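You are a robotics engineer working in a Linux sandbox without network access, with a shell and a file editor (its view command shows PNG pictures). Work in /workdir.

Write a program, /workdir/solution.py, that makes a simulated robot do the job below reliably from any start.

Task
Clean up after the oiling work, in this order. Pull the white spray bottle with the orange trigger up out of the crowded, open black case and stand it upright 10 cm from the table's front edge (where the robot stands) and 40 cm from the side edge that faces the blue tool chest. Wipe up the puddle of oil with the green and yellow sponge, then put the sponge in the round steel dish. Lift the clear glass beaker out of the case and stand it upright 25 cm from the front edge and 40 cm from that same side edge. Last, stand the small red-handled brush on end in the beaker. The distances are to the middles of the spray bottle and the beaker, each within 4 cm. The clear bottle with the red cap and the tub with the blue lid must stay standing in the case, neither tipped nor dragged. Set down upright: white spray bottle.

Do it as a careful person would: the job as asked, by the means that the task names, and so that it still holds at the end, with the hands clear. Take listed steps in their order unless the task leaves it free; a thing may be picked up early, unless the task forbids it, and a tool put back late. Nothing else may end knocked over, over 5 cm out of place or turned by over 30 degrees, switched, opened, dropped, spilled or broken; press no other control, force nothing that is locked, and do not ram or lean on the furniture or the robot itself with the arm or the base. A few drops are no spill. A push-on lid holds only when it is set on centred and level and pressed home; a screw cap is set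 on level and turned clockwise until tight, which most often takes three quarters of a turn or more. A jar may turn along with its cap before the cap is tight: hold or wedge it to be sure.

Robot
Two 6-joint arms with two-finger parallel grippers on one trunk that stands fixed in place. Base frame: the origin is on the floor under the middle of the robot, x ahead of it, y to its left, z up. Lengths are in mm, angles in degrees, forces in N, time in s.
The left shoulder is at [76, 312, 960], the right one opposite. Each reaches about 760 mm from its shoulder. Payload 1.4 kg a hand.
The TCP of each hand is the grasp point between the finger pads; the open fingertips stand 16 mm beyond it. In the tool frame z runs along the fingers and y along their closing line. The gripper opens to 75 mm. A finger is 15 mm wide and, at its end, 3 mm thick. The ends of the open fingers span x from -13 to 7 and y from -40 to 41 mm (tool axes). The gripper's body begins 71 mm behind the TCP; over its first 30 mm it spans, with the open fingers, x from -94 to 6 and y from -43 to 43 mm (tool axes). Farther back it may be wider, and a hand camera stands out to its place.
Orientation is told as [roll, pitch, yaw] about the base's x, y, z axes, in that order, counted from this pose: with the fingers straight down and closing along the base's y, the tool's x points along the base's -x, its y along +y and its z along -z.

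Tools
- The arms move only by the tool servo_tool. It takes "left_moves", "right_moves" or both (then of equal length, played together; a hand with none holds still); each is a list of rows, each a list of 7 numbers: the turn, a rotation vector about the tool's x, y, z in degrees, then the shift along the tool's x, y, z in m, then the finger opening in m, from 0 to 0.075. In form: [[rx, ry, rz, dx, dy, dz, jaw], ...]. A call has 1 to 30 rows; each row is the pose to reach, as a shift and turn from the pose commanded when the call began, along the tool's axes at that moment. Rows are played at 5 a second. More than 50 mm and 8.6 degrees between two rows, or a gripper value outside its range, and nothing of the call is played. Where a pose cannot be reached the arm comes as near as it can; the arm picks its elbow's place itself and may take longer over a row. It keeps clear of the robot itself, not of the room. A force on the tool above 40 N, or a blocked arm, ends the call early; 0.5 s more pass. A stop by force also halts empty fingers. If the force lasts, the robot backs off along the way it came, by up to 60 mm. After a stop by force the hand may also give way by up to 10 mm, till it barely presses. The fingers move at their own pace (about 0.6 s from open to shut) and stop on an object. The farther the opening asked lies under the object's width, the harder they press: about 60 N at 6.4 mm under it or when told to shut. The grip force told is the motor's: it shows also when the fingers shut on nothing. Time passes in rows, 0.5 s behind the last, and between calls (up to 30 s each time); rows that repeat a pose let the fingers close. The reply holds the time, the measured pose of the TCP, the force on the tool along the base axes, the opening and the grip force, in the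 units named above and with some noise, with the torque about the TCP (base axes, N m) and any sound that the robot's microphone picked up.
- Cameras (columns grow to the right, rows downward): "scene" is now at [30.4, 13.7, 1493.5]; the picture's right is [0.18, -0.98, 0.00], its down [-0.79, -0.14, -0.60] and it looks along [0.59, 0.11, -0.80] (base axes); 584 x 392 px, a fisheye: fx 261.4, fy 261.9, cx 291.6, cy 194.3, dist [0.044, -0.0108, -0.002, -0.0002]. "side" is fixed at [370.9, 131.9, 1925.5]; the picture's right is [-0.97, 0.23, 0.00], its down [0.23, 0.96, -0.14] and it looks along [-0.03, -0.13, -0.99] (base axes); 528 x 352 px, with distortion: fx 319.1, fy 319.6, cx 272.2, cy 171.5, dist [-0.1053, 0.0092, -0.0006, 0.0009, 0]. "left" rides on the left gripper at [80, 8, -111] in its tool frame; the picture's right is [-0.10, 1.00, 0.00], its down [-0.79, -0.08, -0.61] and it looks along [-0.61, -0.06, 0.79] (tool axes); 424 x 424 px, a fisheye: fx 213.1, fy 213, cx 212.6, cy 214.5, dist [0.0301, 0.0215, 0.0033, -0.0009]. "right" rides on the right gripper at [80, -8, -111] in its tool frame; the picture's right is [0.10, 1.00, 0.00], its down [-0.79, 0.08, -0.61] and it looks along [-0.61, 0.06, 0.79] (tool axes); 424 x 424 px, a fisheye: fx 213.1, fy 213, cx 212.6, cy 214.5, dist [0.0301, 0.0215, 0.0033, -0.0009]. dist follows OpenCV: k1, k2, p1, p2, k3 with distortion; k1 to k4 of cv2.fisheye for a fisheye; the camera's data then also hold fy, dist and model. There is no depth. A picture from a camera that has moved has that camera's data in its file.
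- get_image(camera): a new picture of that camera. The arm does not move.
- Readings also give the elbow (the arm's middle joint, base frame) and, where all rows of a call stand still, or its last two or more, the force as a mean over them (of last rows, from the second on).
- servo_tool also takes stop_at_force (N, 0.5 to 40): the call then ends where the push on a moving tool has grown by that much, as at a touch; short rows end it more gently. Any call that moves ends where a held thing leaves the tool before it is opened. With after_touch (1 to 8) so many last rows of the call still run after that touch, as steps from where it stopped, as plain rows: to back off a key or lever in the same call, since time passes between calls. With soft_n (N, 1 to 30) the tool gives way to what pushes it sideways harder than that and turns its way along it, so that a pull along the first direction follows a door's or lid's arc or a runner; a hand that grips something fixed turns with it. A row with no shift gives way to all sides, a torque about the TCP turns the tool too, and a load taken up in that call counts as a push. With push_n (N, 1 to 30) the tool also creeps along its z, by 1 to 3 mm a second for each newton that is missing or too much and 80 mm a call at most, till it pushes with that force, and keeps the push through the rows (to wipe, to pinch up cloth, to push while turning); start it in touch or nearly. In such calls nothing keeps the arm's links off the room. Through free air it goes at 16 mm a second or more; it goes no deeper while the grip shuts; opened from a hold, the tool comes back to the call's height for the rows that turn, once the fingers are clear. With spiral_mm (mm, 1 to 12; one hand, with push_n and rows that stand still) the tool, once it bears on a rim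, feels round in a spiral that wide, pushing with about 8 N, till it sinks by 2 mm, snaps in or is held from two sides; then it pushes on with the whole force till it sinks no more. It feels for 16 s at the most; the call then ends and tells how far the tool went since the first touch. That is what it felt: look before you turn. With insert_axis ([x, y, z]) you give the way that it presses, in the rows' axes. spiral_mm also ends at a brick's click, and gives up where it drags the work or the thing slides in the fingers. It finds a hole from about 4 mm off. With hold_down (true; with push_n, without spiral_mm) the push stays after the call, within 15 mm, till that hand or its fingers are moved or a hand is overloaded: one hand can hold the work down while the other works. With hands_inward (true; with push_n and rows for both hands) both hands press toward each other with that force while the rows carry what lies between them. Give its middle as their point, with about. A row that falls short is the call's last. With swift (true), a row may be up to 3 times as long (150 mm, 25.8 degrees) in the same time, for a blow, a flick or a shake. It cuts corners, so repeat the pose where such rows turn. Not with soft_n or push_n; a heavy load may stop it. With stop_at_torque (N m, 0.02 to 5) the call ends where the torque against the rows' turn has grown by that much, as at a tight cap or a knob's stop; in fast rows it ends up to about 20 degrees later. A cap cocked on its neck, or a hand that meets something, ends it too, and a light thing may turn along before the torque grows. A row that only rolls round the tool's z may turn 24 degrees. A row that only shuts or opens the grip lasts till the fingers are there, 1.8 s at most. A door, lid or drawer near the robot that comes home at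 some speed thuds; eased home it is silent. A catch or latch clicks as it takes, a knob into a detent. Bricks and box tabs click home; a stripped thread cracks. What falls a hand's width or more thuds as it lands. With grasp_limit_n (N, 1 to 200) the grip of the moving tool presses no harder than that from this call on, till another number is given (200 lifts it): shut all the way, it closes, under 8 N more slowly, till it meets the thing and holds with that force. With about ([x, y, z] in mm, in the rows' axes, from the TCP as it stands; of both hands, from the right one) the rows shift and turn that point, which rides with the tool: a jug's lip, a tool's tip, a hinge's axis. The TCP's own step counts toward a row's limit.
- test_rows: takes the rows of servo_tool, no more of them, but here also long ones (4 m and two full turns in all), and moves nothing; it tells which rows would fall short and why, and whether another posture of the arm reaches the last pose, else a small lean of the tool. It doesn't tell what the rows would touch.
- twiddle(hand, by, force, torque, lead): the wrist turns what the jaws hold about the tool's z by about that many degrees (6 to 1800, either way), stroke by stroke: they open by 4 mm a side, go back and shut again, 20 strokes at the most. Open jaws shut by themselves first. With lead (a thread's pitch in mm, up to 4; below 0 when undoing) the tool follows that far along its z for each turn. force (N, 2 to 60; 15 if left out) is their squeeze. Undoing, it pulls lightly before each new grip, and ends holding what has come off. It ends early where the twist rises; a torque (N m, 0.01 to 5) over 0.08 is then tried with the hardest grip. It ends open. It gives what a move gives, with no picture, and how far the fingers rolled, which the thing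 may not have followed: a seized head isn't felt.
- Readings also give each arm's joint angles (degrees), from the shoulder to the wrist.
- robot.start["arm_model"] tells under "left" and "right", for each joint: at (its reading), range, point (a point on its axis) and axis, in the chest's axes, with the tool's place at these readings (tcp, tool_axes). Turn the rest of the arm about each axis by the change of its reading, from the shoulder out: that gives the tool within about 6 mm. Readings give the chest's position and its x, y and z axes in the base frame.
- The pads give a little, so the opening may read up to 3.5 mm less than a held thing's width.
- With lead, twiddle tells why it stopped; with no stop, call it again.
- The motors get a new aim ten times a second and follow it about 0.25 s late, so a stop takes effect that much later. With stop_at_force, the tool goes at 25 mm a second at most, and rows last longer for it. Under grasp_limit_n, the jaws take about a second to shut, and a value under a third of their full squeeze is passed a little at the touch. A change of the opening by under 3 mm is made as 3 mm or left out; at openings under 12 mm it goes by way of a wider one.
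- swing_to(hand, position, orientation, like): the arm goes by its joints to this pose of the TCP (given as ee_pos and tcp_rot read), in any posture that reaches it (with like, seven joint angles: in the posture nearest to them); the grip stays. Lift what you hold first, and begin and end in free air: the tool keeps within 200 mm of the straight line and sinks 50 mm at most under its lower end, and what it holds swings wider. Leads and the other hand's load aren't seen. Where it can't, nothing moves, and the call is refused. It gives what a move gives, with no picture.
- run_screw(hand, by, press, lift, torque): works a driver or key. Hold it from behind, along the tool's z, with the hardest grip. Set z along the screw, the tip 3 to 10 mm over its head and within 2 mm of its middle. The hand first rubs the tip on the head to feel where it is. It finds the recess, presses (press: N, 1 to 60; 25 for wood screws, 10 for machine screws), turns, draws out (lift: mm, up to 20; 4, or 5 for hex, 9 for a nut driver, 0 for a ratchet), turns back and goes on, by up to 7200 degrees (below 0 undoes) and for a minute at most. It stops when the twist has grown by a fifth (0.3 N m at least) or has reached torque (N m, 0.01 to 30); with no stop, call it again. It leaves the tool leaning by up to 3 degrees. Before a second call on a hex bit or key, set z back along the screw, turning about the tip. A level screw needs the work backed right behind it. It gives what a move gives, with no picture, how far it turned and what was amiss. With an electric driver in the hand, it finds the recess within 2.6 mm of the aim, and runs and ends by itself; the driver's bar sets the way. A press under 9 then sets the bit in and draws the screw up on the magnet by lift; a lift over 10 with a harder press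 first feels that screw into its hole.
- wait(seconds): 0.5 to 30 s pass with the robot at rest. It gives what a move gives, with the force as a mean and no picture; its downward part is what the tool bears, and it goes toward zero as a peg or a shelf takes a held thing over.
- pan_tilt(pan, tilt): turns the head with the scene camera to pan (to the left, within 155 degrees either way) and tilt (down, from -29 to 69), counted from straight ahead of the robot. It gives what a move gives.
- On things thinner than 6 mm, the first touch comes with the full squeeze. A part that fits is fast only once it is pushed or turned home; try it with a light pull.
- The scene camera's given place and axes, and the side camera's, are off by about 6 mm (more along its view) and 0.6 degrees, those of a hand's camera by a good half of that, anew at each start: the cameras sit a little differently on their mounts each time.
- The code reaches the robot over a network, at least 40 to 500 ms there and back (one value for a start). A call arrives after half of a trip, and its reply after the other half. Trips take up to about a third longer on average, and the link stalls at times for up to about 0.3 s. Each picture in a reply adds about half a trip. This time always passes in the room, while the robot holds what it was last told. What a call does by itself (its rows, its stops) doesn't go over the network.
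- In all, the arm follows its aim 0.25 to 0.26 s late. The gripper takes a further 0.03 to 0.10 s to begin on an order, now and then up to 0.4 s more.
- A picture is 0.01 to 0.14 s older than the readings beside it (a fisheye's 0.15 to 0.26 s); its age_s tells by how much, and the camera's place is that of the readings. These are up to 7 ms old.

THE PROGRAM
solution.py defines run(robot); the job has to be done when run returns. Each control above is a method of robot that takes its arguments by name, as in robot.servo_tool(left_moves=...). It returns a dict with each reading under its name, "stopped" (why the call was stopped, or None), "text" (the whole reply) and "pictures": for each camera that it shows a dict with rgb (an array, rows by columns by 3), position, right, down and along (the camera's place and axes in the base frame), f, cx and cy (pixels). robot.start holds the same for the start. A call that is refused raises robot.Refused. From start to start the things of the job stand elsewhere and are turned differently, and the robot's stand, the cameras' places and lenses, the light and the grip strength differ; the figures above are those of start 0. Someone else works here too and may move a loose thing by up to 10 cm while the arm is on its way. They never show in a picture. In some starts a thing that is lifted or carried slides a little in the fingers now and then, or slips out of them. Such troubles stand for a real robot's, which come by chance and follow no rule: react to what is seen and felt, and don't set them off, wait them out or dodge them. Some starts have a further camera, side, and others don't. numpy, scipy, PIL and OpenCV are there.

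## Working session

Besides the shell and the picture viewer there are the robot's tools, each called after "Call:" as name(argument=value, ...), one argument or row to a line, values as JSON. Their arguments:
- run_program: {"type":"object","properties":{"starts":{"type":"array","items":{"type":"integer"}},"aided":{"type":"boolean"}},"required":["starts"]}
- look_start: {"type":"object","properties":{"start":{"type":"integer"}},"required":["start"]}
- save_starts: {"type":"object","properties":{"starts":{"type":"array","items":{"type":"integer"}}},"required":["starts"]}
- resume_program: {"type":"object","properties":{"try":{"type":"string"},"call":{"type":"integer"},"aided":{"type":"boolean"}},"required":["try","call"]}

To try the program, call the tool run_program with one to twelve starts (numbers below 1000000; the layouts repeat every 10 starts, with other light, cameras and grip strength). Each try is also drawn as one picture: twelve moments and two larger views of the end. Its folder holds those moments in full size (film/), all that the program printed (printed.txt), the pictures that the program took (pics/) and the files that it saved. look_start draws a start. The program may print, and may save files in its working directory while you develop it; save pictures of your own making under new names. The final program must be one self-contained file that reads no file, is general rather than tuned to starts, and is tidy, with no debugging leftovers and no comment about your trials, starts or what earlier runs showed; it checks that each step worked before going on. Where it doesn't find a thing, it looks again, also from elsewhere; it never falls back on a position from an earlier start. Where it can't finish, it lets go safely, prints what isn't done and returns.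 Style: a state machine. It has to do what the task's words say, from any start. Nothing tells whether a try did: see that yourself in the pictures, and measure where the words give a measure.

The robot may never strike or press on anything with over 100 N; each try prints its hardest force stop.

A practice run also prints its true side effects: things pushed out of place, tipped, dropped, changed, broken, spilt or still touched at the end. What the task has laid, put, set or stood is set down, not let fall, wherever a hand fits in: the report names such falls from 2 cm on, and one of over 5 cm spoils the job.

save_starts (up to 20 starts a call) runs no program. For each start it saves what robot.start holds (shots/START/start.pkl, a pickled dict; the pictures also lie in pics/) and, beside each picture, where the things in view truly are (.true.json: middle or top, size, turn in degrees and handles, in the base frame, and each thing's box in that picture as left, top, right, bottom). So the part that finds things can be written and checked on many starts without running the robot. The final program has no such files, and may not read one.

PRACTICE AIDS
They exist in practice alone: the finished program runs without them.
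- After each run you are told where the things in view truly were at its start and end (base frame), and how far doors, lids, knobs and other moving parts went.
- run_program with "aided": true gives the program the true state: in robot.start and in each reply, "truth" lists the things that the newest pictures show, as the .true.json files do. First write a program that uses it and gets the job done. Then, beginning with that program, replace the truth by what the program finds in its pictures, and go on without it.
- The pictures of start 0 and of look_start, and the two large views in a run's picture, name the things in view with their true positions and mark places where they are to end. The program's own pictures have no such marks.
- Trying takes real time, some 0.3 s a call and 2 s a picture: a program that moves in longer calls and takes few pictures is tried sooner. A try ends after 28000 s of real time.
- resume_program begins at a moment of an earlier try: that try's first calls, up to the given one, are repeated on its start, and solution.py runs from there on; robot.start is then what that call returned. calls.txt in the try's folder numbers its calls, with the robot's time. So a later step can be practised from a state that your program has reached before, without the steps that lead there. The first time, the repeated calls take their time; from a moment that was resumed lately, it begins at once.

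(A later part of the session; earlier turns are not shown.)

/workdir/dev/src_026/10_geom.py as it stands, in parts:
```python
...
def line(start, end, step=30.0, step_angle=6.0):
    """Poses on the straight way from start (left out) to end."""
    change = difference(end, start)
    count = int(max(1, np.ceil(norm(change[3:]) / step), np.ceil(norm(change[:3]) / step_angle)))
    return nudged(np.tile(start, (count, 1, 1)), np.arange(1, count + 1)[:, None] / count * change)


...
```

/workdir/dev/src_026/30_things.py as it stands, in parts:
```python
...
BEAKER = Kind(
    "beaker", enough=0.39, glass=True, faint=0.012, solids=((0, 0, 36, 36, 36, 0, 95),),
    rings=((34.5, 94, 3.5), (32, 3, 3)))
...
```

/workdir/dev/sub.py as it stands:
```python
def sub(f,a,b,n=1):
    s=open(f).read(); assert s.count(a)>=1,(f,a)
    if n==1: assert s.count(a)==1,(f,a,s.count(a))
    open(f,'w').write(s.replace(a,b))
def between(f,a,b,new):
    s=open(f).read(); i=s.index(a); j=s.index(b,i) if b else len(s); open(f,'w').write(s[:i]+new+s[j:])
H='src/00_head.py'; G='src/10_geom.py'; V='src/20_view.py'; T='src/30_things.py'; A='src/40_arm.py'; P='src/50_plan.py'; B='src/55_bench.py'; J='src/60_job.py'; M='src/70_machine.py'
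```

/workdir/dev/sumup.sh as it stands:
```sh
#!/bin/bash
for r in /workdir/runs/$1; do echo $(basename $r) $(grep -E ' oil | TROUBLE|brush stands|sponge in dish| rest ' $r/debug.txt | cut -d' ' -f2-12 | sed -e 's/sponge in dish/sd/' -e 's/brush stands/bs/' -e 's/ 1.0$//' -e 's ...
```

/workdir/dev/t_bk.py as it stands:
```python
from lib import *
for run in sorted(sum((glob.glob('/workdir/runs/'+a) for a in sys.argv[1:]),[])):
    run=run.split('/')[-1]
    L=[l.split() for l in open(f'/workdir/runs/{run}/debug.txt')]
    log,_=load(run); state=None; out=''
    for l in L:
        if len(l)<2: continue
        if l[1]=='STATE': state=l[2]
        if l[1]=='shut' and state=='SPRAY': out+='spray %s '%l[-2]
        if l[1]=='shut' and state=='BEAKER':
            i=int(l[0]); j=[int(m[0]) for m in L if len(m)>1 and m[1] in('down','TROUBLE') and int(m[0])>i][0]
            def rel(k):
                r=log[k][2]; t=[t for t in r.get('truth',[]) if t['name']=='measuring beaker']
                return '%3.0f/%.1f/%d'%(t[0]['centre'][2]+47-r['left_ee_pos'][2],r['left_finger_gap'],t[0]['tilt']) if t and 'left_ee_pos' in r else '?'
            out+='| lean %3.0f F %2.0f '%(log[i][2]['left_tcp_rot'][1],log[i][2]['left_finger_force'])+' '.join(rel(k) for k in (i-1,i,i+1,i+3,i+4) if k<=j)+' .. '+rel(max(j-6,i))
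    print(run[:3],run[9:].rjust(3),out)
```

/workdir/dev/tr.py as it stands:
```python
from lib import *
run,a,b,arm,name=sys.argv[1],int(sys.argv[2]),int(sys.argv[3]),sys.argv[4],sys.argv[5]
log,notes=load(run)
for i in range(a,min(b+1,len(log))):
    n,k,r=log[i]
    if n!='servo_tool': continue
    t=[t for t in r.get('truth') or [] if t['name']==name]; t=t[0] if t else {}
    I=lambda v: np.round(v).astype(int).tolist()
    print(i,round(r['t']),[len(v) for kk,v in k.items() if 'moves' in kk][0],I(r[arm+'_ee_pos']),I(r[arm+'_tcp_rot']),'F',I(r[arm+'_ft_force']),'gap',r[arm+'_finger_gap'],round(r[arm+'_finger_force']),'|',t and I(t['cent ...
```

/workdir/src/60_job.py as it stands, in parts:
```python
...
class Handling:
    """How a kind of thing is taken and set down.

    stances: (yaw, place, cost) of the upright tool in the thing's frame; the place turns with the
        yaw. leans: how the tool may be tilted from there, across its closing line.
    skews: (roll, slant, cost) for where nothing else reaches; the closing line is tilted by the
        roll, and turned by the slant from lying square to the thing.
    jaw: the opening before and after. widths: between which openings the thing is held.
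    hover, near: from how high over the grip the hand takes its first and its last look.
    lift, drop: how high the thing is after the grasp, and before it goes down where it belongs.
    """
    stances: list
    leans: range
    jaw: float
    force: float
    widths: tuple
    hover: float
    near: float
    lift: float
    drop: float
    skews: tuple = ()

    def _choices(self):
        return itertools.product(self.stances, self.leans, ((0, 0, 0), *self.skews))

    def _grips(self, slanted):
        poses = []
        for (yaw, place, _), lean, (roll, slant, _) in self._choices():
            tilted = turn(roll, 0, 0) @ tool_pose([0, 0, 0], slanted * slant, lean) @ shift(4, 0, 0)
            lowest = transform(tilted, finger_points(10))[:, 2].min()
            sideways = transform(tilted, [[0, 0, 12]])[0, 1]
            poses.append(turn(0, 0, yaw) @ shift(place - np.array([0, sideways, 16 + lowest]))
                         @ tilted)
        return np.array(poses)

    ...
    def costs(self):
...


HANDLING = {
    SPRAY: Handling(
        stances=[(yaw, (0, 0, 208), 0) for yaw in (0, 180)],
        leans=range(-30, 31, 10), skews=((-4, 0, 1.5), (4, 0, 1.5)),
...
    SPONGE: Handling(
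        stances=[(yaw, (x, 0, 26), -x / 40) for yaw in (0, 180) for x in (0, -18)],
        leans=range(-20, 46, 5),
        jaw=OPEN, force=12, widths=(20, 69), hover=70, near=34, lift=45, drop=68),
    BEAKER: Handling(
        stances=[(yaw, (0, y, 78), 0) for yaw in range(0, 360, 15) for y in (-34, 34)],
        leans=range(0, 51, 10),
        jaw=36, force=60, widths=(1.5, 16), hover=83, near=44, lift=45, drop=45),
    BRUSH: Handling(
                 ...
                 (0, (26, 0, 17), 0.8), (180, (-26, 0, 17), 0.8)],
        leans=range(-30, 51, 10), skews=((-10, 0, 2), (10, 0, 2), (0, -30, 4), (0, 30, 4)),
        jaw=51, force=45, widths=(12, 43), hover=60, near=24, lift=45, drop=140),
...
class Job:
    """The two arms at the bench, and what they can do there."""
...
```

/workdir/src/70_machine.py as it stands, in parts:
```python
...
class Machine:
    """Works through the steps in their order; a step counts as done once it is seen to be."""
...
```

```bash
cd /workdir; export OMP_NUM_THREADS=1 OPENBLAS_NUM_THREADS=1; python3 dev/t_bk.py '027_*'; dev/sumup.sh '027_*'; for r in 157 167 176 160; do echo == $r; for p in 'SPRAY left degreaser_bottle' 'BRUSH right grease_brush'; do set -- $p; n=$(awk -v s=$1 '$2=="STATE"{st=$3} $2=="shut"&&st==s{print $1; exit}' runs/027_start$r/debug.txt); python3 dev/tr.py 027_start$r $((n-1)) $((n+3)) $2 "${3/_/ }" | sed -n '1p;2p;5p' | cut -d' ' -f1,7-9,14- ; done; grep ' held ' runs/027_start$r/debug.txt; done; awk '$2=="STATE"{st=$3} st=="BEAKER"' runs/027_start160/debug.txt | grep -v -E ' way | look |   at|settled' | cut -c1-110
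```

```text
027 157 spray 24.2 | lean -50 F 50  24/35.9/4  23/11.4/6  22/11.4/5  21/11.2/6  19/11.2/6 ..  21/11.2/7
027 160 spray 23.8 | lean -52 F 60  12/35.8/1  12/10.6/3  11/8.0/7  11/6.0/16  10/5.2/20 ..  10/5.2/21| lean -51 F 60  14/36.0/3  14/9.6/8  15/7.0/13  14/6.6/14  14/6.6/15 ..  14/6.4/15
027 167 spray 24.1 | lean -50 F 50  20/35.9/5  22/9.1/9  20/8.9/7  19/8.7/9  19/8.6/10 ..  19/8.4/11
027 176 spray 23.8 | lean -50 F 53  25/35.7/4  25/11.3/6  23/11.3/4  23/8.4/13  22/8.4/13 ..  22/8.4/13
027_start157 oil 0;sd 0.66;rest;bs 78;sd 0.64;oil 0;
027_start160 oil 0;sd 0.62;TROUBLE the beaker is not where it belongs ;bs 69;sd 0.62;oil 0;
027_start167 oil 0;sd 0.66;rest;bs 56;sd 0.59;oil 0;
027_start176 oil 0;rest;sd 0.34;bs 32;sd 0.61;oil 0;
== 157
28 [4, -20, -91] gap 54.1 0 | [450, 243, 855] -90.0 0 [743.0, 968.0]  
29 [3, -20, -90] gap 24.2 50 | [448, 243, 856] -90.0 1 [743.0, 969.0]  
32 [3, -20, -90] gap 23.9 50 | [449, 244, 903] -90.0 2 [790.0, 1017.0]  
220 [1, -23, 9] gap 50.7 0 | [600, -112, 746] -142.0 0 [740.0, 753.0]  
221 [1, -23, 9] gap 41.1 50 | [601, -118, 746] -155.0 1 [739.0, 754.0]  
224 [1, -23, 9] gap 40.8 49 | [599, -118, 786] -155.0 1 [779.0, 793.0]  
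275 held 0.7 [ -0.1   1.4  -0.2  -2.8  -3.2 -10.6]
== 167
31 [4, -20, -91] gap 54.0 0 | [450, 243, 855] -90.0 0 [743.0, 968.0]  
32 [3, -20, -90] gap 24.1 50 | [448, 243, 856] -91.0 1 [743.0, 969.0]  
35 [4, -20, -90] gap 23.8 50 | [450, 243, 902] -90.0 3 [789.0, 1016.0]  
227 [2, -23, 4] gap 50.5 0 | [604, -112, 746] -148.0 0 [740.0, 753.0]  
228 [2, -23, 4] gap 37.4 50 | [602, -123, 746] -175.0 2 [739.0, 753.0]  
231 [2, -23, 4] gap 37.4 50 | [601, -123, 791] -175.0 2 [783.0, 798.0]  
282 held 0.69 [ 0.4  1.5  0.  -5.6 -3.4 -1.8]
== 176
29 [5, -19, -98] gap 53.9 0 | [400, 193, 855] -90.0 0 [743.0, 968.0]  
30 [4, -19, -97] gap 23.8 53 | [396, 193, 856] -91.0 2 [743.0, 969.0]  
33 [4, -19, -97] gap 23.8 53 | [397, 195, 895] -91.0 2 [781.0, 1008.0]  
246 [1, -29, 14] gap 50.8 0 | [545, -140, 746] -16.0 0 [740.0, 753.0]  
247 [1, -30, 14] gap 21.8 42 | [559, -103, 746] 22.0 0 [740.0, 753.0]  
250 [1, -30, 14] gap 21.8 42 | [559, -104, 791] 21.0 0 [784.0, 798.0]  
261 held 0.55 [  2.7  -2.3   0.   10.4   5.1 -14.7]
== 160
30 [5, 0, -92] gap 54.0 0 | [400, 293, 855] -90.0 0 [743.0, 968.0]  
31 [4, 1, -92] gap 23.8 60 | [397, 294, 856] -90.0 2 [743.0, 969.0]  
34 [3, 0, -92] gap 23.8 60 | [396, 292, 899] -90.0 2 [786.0, 1013.0]  
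279 [-1, 1, -42] gap 51.0 0 | [468, -103, 746] 111.0 0 [740.0, 753.0]  
280 [-1, 1, -42] gap 22.4 39 | [449, -111, 746] 137.0 0 [740.0, 753.0]  
283 [-1, 1, -42] gap 22.4 40 | [449, -111, 789] 137.0 0 [783.0, 796.0]  
294 held 0.66 [ 4.   2.  -0.8 -4.2  8.4 -7.8]
159 STATE BEAKER 261
163 sight beaker 0.56 [471.  234.5] 0.0 err [-2.5 -5.2 -0. ]
163 grip beaker 0.29 0.8 [ -0.6   0.    0.8  -2.6   0.    1.    0.  -34.   -0.8   0.   -0.6  76.9]
167 sight beaker 0.58 [476.  233.1] 0.0 err [ 2.5 -6.7 -0. ]
170 sight beaker 0.58 [475.5 234.9] 0.0 err [ 2.  -4.8 -0. ]
180 shut [ 0.2 -0.9  0.3  1.8  0.8  2.1] [-1.9  0.4  4.4] 10.6 60.0
183 goal beaker 0.47
195 down 14.2 [ 0.3 -0.5  0.2  0.9  0.4  7.1] [-3.3  2.2  4.5]
203 sight beaker 0.44 [574.2  99.3] 0.0 err [ 0.4 -4.1 -0. ]
203 TROUBLE the beaker is not where it belongs 
203 STATE BEAKER 336
207 sight beaker 0.57 [574.9  98.8] 0.0 err [ 1.1 -4.5 -0. ]
207 grip beaker 0.25 0.25 [ -0.6  -0.5   0.7  14.8  -0.3   0.9   0.4 -30.7  -0.8   0.   -0.6  76.9]
212 sight beaker 0.4 [573.7  97.7] 0.0 err [-0.  -5.7 -0. ]
216 sight beaker 0.43 [572.4  96.3] 0.0 err [-1.4 -7.  -0. ]
226 shut [ 0.9  0.2 -0.  -0.7  2.1  0.9] [-3.2  2.1  2.8] 9.6 60.0
229 goal beaker 0.01
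240 down 9.3 [-0.  -0.4 -0.1  0.8 -1.   3.5] [-1.5  1.4  2.9]
248 sight beaker 0.49 [565.1  91.9] 0.0 err [-0.8 -5.4 -0. ]
```

```bash
cd /workdir; export OMP_NUM_THREADS=1 OPENBLAS_NUM_THREADS=1; cat > dev/edit1.py <<'EOF'
from sub import *
sub(J,'''        yaw. leans: how the tool may be tilted from there, across its closing line.
''','''        yaw.
    leans: (angle, cost) by which the tool may be tilted from there, across its closing line.
''')
sub(J,"    leans: range\n","    leans: list\n")
sub(J,"for (yaw, place, _), lean, (roll, slant, _) in","for (yaw, place, _), (lean, _), (roll, slant, _) in")
sub(J,'''        return np.array([cost + (lean / 45) ** 2 + extra
                         for (*_, cost), lean, (*_, extra) in self._choices()])

''','''        return np.array([sum(part[-1] for part in choice) for choice in self._choices()])


def rated_leans(first, last, step=10, best=0, span=45):
    return [(lean, ((lean - best) / span) ** 2) for lean in range(first, last + 1, step)]

''')
sub(J,"leans=range(-30, 31, 10),","leans=rated_leans(-30, 30),")
sub(J,"leans=range(-20, 46, 5),","leans=rated_leans(-20, 45, step=5),")
sub(J,"leans=range(0, 51, 10),","leans=rated_leans(0, 50, best=15, span=25),")
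sub(J,"leans=range(-30, 51, 10),","leans=rated_leans(-30, 50),")
sub(J,"(yaw, (0, y, 78), 0)","(yaw, (0, y, 81), 0)")
sub(J,"hover=83, near=44,","hover=80, near=41,")
EOF
python3 dev/edit1.py; sed -n 1,80p src/60_job.py
cat > dev/x.py <<'EOF'


# ---- experiment: force the beaker's lean
_rate_grips=Job.rate_grips
def _forced(self,arm,kind,poses,chosen=np.s_[:]):
    c=_rate_grips(self,arm,kind,poses,chosen); ch=list(HANDLING[kind]._choices())
    if poses.ndim==2 and kind is BEAKER: c=c+np.array([-1 if l[0]==40 else 50 for _,l,s in ch])
    return c
Job.rate_grips=_forced
Machine.wipe=Machine.sponge=Machine.brush=Machine.inspect=lambda s:None
EOF
./build.sh dev/wrap.py dev/x.py
```

```text
# ------------------------------------------------------------------ handling

@dataclass(frozen=True, eq=False)
class Handling:
    """How a kind of thing is taken and set down.

    stances: (yaw, place, cost) of the upright tool in the thing's frame; the place turns with the
        yaw.
    leans: (angle, cost) by which the tool may be tilted from there, across its closing line.
    skews: (roll, slant, cost) for where nothing else reaches; the closing line is tilted by the
        roll, and turned by the slant from lying square to the thing.
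    jaw: the opening before and after. widths: between which openings the thing is held.
    hover, near: from how high over the grip the hand takes its first and its last look.
    lift, drop: how high the thing is after the grasp, and before it goes down where it belongs.
    """
    stances: list
    leans: list
    jaw: float
    force: float
    widths: tuple
    hover: float
    near: float
    lift: float
    drop: float
    skews: tuple = ()

    def _choices(self):
        return itertools.product(self.stances, self.leans, ((0, 0, 0), *self.skews))

    def _grips(self, slanted):
        poses = []
        for (yaw, place, _), (lean, _), (roll, slant, _) in self._choices():
            tilted = turn(roll, 0, 0) @ tool_pose([0, 0, 0], slanted * slant, lean) @ shift(4, 0, 0)
            lowest = transform(tilted, finger_points(10))[:, 2].min()
            sideways = transform(tilted, [[0, 0, 12]])[0, 1]
            poses.append(turn(0, 0, yaw) @ shift(place - np.array([0, sideways, 16 + lowest]))
                         @ tilted)
        return np.array(poses)

    @cached_property
    def grips(self):
        """The tool's poses in the thing's frame; tilted fingers shut as low as upright ones."""
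        return self._grips(slanted=True)

    @cached_property
    def squared(self):
        """The same grips once the shutting fingers have turned the thing square between them."""
        return self._grips(slanted=False)

    @cached_property
    def costs(self):
        return np.array([sum(part[-1] for part in choice) for choice in self._choices()])


def rated_leans(first, last, step=10, best=0, span=45):
    return [(lean, ((lean - best) / span) ** 2) for lean in range(first, last + 1, step)]


HANDLING = {
    SPRAY: Handling(
        stances=[(yaw, (0, 0, 208), 0) for yaw in (0, 180)],
        leans=rated_leans(-30, 30), skews=((-4, 0, 1.5), (4, 0, 1.5)),
        jaw=54, force=60, widths=(15, 36), hover=65, near=42, lift=45, drop=45),
    SPONGE: Handling(
        stances=[(yaw, (x, 0, 26), -x / 40) for yaw in (0, 180) for x in (0, -18)],
        leans=rated_leans(-20, 45, step=5),
        jaw=OPEN, force=12, widths=(20, 69), hover=70, near=34, lift=45, drop=68),
    BEAKER: Handling(
        stances=[(yaw, (0, y, 81), 0) for yaw in range(0, 360, 15) for y in (-34, 34)],
        leans=rated_leans(0, 50, best=15, span=25),
        jaw=36, force=60, widths=(1.5, 16), hover=80, near=41, lift=45, drop=45),
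    BRUSH: Handling(
        stances=[(0, (-54, 0, 17), 0), (180, (54, 0, 17), 0),
                 (0, (26, 0, 17), 0.8), (180, (-26, 0, 17), 0.8)],
        leans=rated_leans(-30, 50), skews=((-10, 0, 2), (10, 0, 2), (0, -30, 4), (0, 30, 4)),
        jaw=51, force=45, widths=(12, 43), hover=60, near=24, lift=45, drop=140),
}
SEARCH_SPOTS = ((150, 150), (350, 150), (150, 400), (350, 400), (150, 650), (350, 650))


2069 solution.py
```

Call:
run_program(
  starts=[157,160,176],
  aided=true,
)

```text
start 157: the program ran to its end; ended at 147 s after 86 calls; force stops 0; side effects: sponge was laid on the spill, not wiped over it; picture: runs/028_start157/film.png
truly, at the start (base frame, mm): degreaser bottle middle [450.0, 243.0, 855.0], turned -90.0 degrees; table front top [500.0, 534.0, 740.0], turned -90.0 degrees; white spirit bottle middle [527.0, 305.0, 864.0], turned -90.0 degrees; grease tub middle [453.0, 338.0, 766.0], turned -90.0 degrees; sponge middle [484.0, -319.0, 756.0]; parts dish middle [654.0, -268.0, 761.0], turned 106.0 degrees; measuring beaker middle [526.0, 192.0, 790.0], turned -90.0 degrees; grease brush middle [596.0, -112.0, 746.0], turned -157.0 degrees; degreaser bottle trigger middle [450.0, 274.0, 923.0], turned to -0.0 degrees (shut 0.0, open 20.0); lid middle [527.0, 305.0, 978.0], turned -90.0 degrees; zip slider middle [393.0, 365.0, 765.0], slid to 197.0 (shut 0.0, open 197.0); grease lid middle [453.0, 338.0, 788.0], turned -90.0 degrees; zip case middle [490.0, 260.0, 754.0], turned 0.0 degrees
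truly, at the end (base frame, mm): degreaser bottle middle [448.0, 47.0, 852.0], turned -75.0 degrees; table front top [500.0, 534.0, 740.0], turned -90.0 degrees; white spirit bottle middle [527.0, 305.0, 864.0], turned -90.0 degrees; grease tub middle [453.0, 338.0, 766.0], turned -90.0 degrees; sponge middle [484.0, -319.0, 756.0]; parts dish middle [654.0, -268.0, 761.0], turned 106.0 degrees; measuring beaker middle [598.0, 40.0, 787.0], turned -101.0 degrees; grease brush middle [596.0, -112.0, 746.0], turned -157.0 degrees; cut-off brake middle [768.0, -58.0, 756.0], turned -90.0 degrees; case lid middle [672.0, 260.0, 774.0], turned to 170.0 degrees (shut 0.0, open 170.0); zip case middle [490.0, 260.0, 754.0], turned 0.0 degrees; lid middle [527.0, 305.0, 978.0], turned -90.0 degrees; cut-off lever middle [820.0, -131.0, 750.0], turned to -0.0 degrees (shut 0.0, open 26.0); grease lid middle [453.0, 338.0, 788.0], turned -90.0 degrees; brake lead middle [884.0, -63.0, 742.0]; brake plug middle [950.0, 43.0, 744.0], turned 0.0 degrees
truly, parts that move: degreaser bottle trigger turns from 0 (shut) to 20 (open) degrees: -0 at the start, -0 to -0 on the way, -0 at the end; zip slider slides from 0 (shut) to 197 (open) mm: 197 at the start, 197 to 197 on the way, 197 at the end; case lid turns from 0 (shut) to 170 (open) degrees: 170 at the start, 170 to 170 on the way, 170 at the end; cut-off lever turns from 0 (shut) to 26 (open) degrees: -0 at the start, -0 to -0 on the way, -0 at the end

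start 160: the program ran to its end; ended at 155 s after 92 calls; force stops 0; side effects: sponge was laid on the spill, not wiped over it; picture: runs/028_start160/film.png
truly, at the start (base frame, mm): degreaser bottle middle [400.0, 293.0, 855.0], turned -90.0 degrees; table front top [450.0, 584.0, 740.0], turned -90.0 degrees; white spirit bottle middle [477.0, 355.0, 864.0], turned -90.0 degrees; grease tub middle [403.0, 388.0, 766.0], turned -90.0 degrees; sponge middle [415.0, -268.0, 756.0]; parts dish middle [664.0, -245.0, 761.0], turned -85.0 degrees; measuring beaker middle [476.0, 242.0, 790.0], turned -90.0 degrees; grease brush middle [535.0, -56.0, 746.0], turned 100.0 degrees; degreaser bottle trigger middle [400.0, 324.0, 923.0], turned to -0.0 degrees (shut 0.0, open 20.0); lid middle [477.0, 355.0, 978.0], turned -90.0 degrees; zip slider middle [343.0, 415.0, 765.0], slid to 197.0 (shut 0.0, open 197.0); grease lid middle [403.0, 388.0, 788.0], turned -90.0 degrees; zip case middle [440.0, 310.0, 754.0], turned 0.0 degrees
truly, at the end (base frame, mm): degreaser bottle middle [397.0, 99.0, 852.0], turned -75.0 degrees; table front top [450.0, 584.0, 740.0], turned -90.0 degrees; white spirit bottle middle [477.0, 355.0, 864.0], turned -90.0 degrees; grease tub middle [403.0, 388.0, 766.0], turned -90.0 degrees; sponge middle [415.0, -268.0, 756.0]; parts dish middle [664.0, -245.0, 761.0], turned -85.0 degrees; measuring beaker middle [552.0, 92.0, 787.0], turned -104.0 degrees; grease brush middle [535.0, -56.0, 746.0], turned 100.0 degrees; cut-off brake middle [718.0, -8.0, 756.0], turned -90.0 degrees; case lid middle [622.0, 310.0, 774.0], turned to 170.0 degrees (shut 0.0, open 170.0); zip case middle [440.0, 310.0, 754.0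], turned 0.0 degrees; lid middle [477.0, 355.0, 978.0], turned -90.0 degrees; cut-off lever middle [770.0, -81.0, 750.0], turned to -0.0 degrees (shut 0.0, open 26.0); grease lid middle [403.0, 388.0, 788.0], turned -90.0 degrees; brake lead middle [834.0, -13.0, 742.0]; brake plug middle [900.0, 93.0, 744.0], turned 0.0 degrees
truly, parts that move: degreaser bottle trigger turns from 0 (shut) to 20 (open) degrees: -0 at the start, -0 to -0 on the way, -0 at the end; zip slider slides from 0 (shut) to 197 (open) mm: 197 at the start, 197 to 197 on the way, 197 at the end; case lid turns from 0 (shut) to 170 (open) degrees: 170 at the start, 170 to 170 on the way, 170 at the end; cut-off lever turns from 0 (shut) to 26 (open) degrees: -0 at the start, -0 to -0 on the way, -0 at the end

start 176: the program ran to its end; ended at 139 s after 91 calls; force stops 0; side effects: sponge was laid on the spill, not wiped over it; picture: runs/028_start176/film.png
truly, at the start (base frame, mm): degreaser bottle middle [400.0, 193.0, 855.0], turned -90.0 degrees; table front top [450.0, 484.0, 740.0], turned -90.0 degrees; white spirit bottle middle [477.0, 255.0, 864.0], turned -90.0 degrees; grease tub middle [403.0, 288.0, 766.0], turned -90.0 degrees; sponge middle [440.0, -303.0, 756.0]; parts dish middle [735.0, -331.0, 761.0], turned -2.0 degrees; measuring beaker middle [487.0, 117.0, 790.0], turned 86.0 degrees; grease brush middle [545.0, -140.0, 746.0], turned -16.0 degrees; degreaser bottle trigger middle [400.0, 224.0, 923.0], turned to -0.0 degrees (shut 0.0, open 20.0); lid middle [477.0, 255.0, 978.0], turned -90.0 degrees; zip slider middle [343.0, 315.0, 765.0], slid to 197.0 (shut 0.0, open 197.0); grease lid middle [403.0, 288.0, 788.0], turned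 -90.0 degrees; zip case middle [440.0, 210.0, 754.0], turned 0.0 degrees
truly, at the end (base frame, mm): degreaser bottle middle [397.0, -3.0, 852.0], turned -74.0 degrees; white spirit bottle middle [477.0, 255.0, 864.0], turned -90.0 degrees; grease tub middle [403.0, 288.0, 766.0], turned -90.0 degrees; sponge middle [440.0, -303.0, 756.0]; parts dish middle [735.0, -331.0, 761.0], turned -2.0 degrees; measuring beaker middle [549.0, -8.0, 787.0], turned 82.0 degrees; grease brush middle [545.0, -140.0, 746.0], turned -16.0 degrees; degreaser bottle trigger middle [389.0, 26.0, 920.0], turned to -0.0 degrees (shut 0.0, open 20.0); cut-off brake middle [718.0, -108.0, 756.0], turned -90.0 degrees; case lid middle [622.0, 210.0, 774.0], turned to 170.0 degrees (shut 0.0, open 170.0); zip case middle [440.0, 210.0, 754.0], turned 0.0 degrees; lid middle [477.0, 255.0, 978.0], turned -90.0 degrees; cut-off lever middle [770.0, -181.0, 750.0], turned to -0.0 degrees (shut 0.0, open 26.0); grease lid middle [403.0, 288.0, 788.0], turned -90.0 degrees; brake lead middle [834.0, -113.0, 742.0]; brake plug middle [900.0, -7.0, 744.0], turned 0.0 degrees
truly, parts that move: degreaser bottle trigger turns from 0 (shut) to 20 (open) degrees: -0 at the start, -0 to -0 on the way, -0 at the end; zip slider slides from 0 (shut) to 197 (open) mm: 197 at the start, 197 to 197 on the way, 197 at the end; case lid turns from 0 (shut) to 170 (open) degrees: 170 at the start, 170 to 170 on the way, 170 at the end; cut-off lever turns from 0 (shut) to 26 (open) degrees: -0 at the start, -0 to -0 on the way, -0 at the end
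```

```bash
cd /workdir; export OMP_NUM_THREADS=1 OPENBLAS_NUM_THREADS=1; python3 dev/t_bk.py '028_*'
```

```text
028 157 spray 23.9 | lean -40 F 50  15/35.9/0  17/7.0/2  15/7.0/1  16/6.8/2  15/6.8/3 ..  14/6.8/2
028 160 spray 23.8 | lean -41 F 60  13/35.8/0  12/6.8/2  12/6.4/0  12/6.4/2  11/6.4/2 ..  12/6.2/2
028 176 spray 23.8 | lean -39 F 53  18/36.0/0  19/7.5/2  19/7.5/0  18/7.2/2  16/7.2/2 ..  17/7.2/2
```

```bash
cd /workdir && cat build.sh && ./build.sh final && wc -l solution.py && awk 'length>100' solution.py | head; grep -n "DEV\|truth\|open(" solution.py | head; ls; ls tries 2>/dev/null | tail -5
```

```text
#!/bin/bash
# build.sh final: the clean program; build.sh <extra files>: with dev lines and the extras
cd /workdir
if [ "$1" = final ]; then for f in src/*.py; do grep -v '#DEV' $f | sed -e :a -e '/^\n*$/{$d;N;ba' -e '}'; printf '\n\n'; done | sed -e :a -e '/^\n*$/{$d;N;ba' -e '}' > solution.py
else cat src/*.py "$@" > solution.py; fi
python3 -m py_compile solution.py && wc -l solution.py
2001 solution.py
2001 solution.py
__pycache__
build.sh
dev
pics
runs
shots
solution.py
src
start0
v
```

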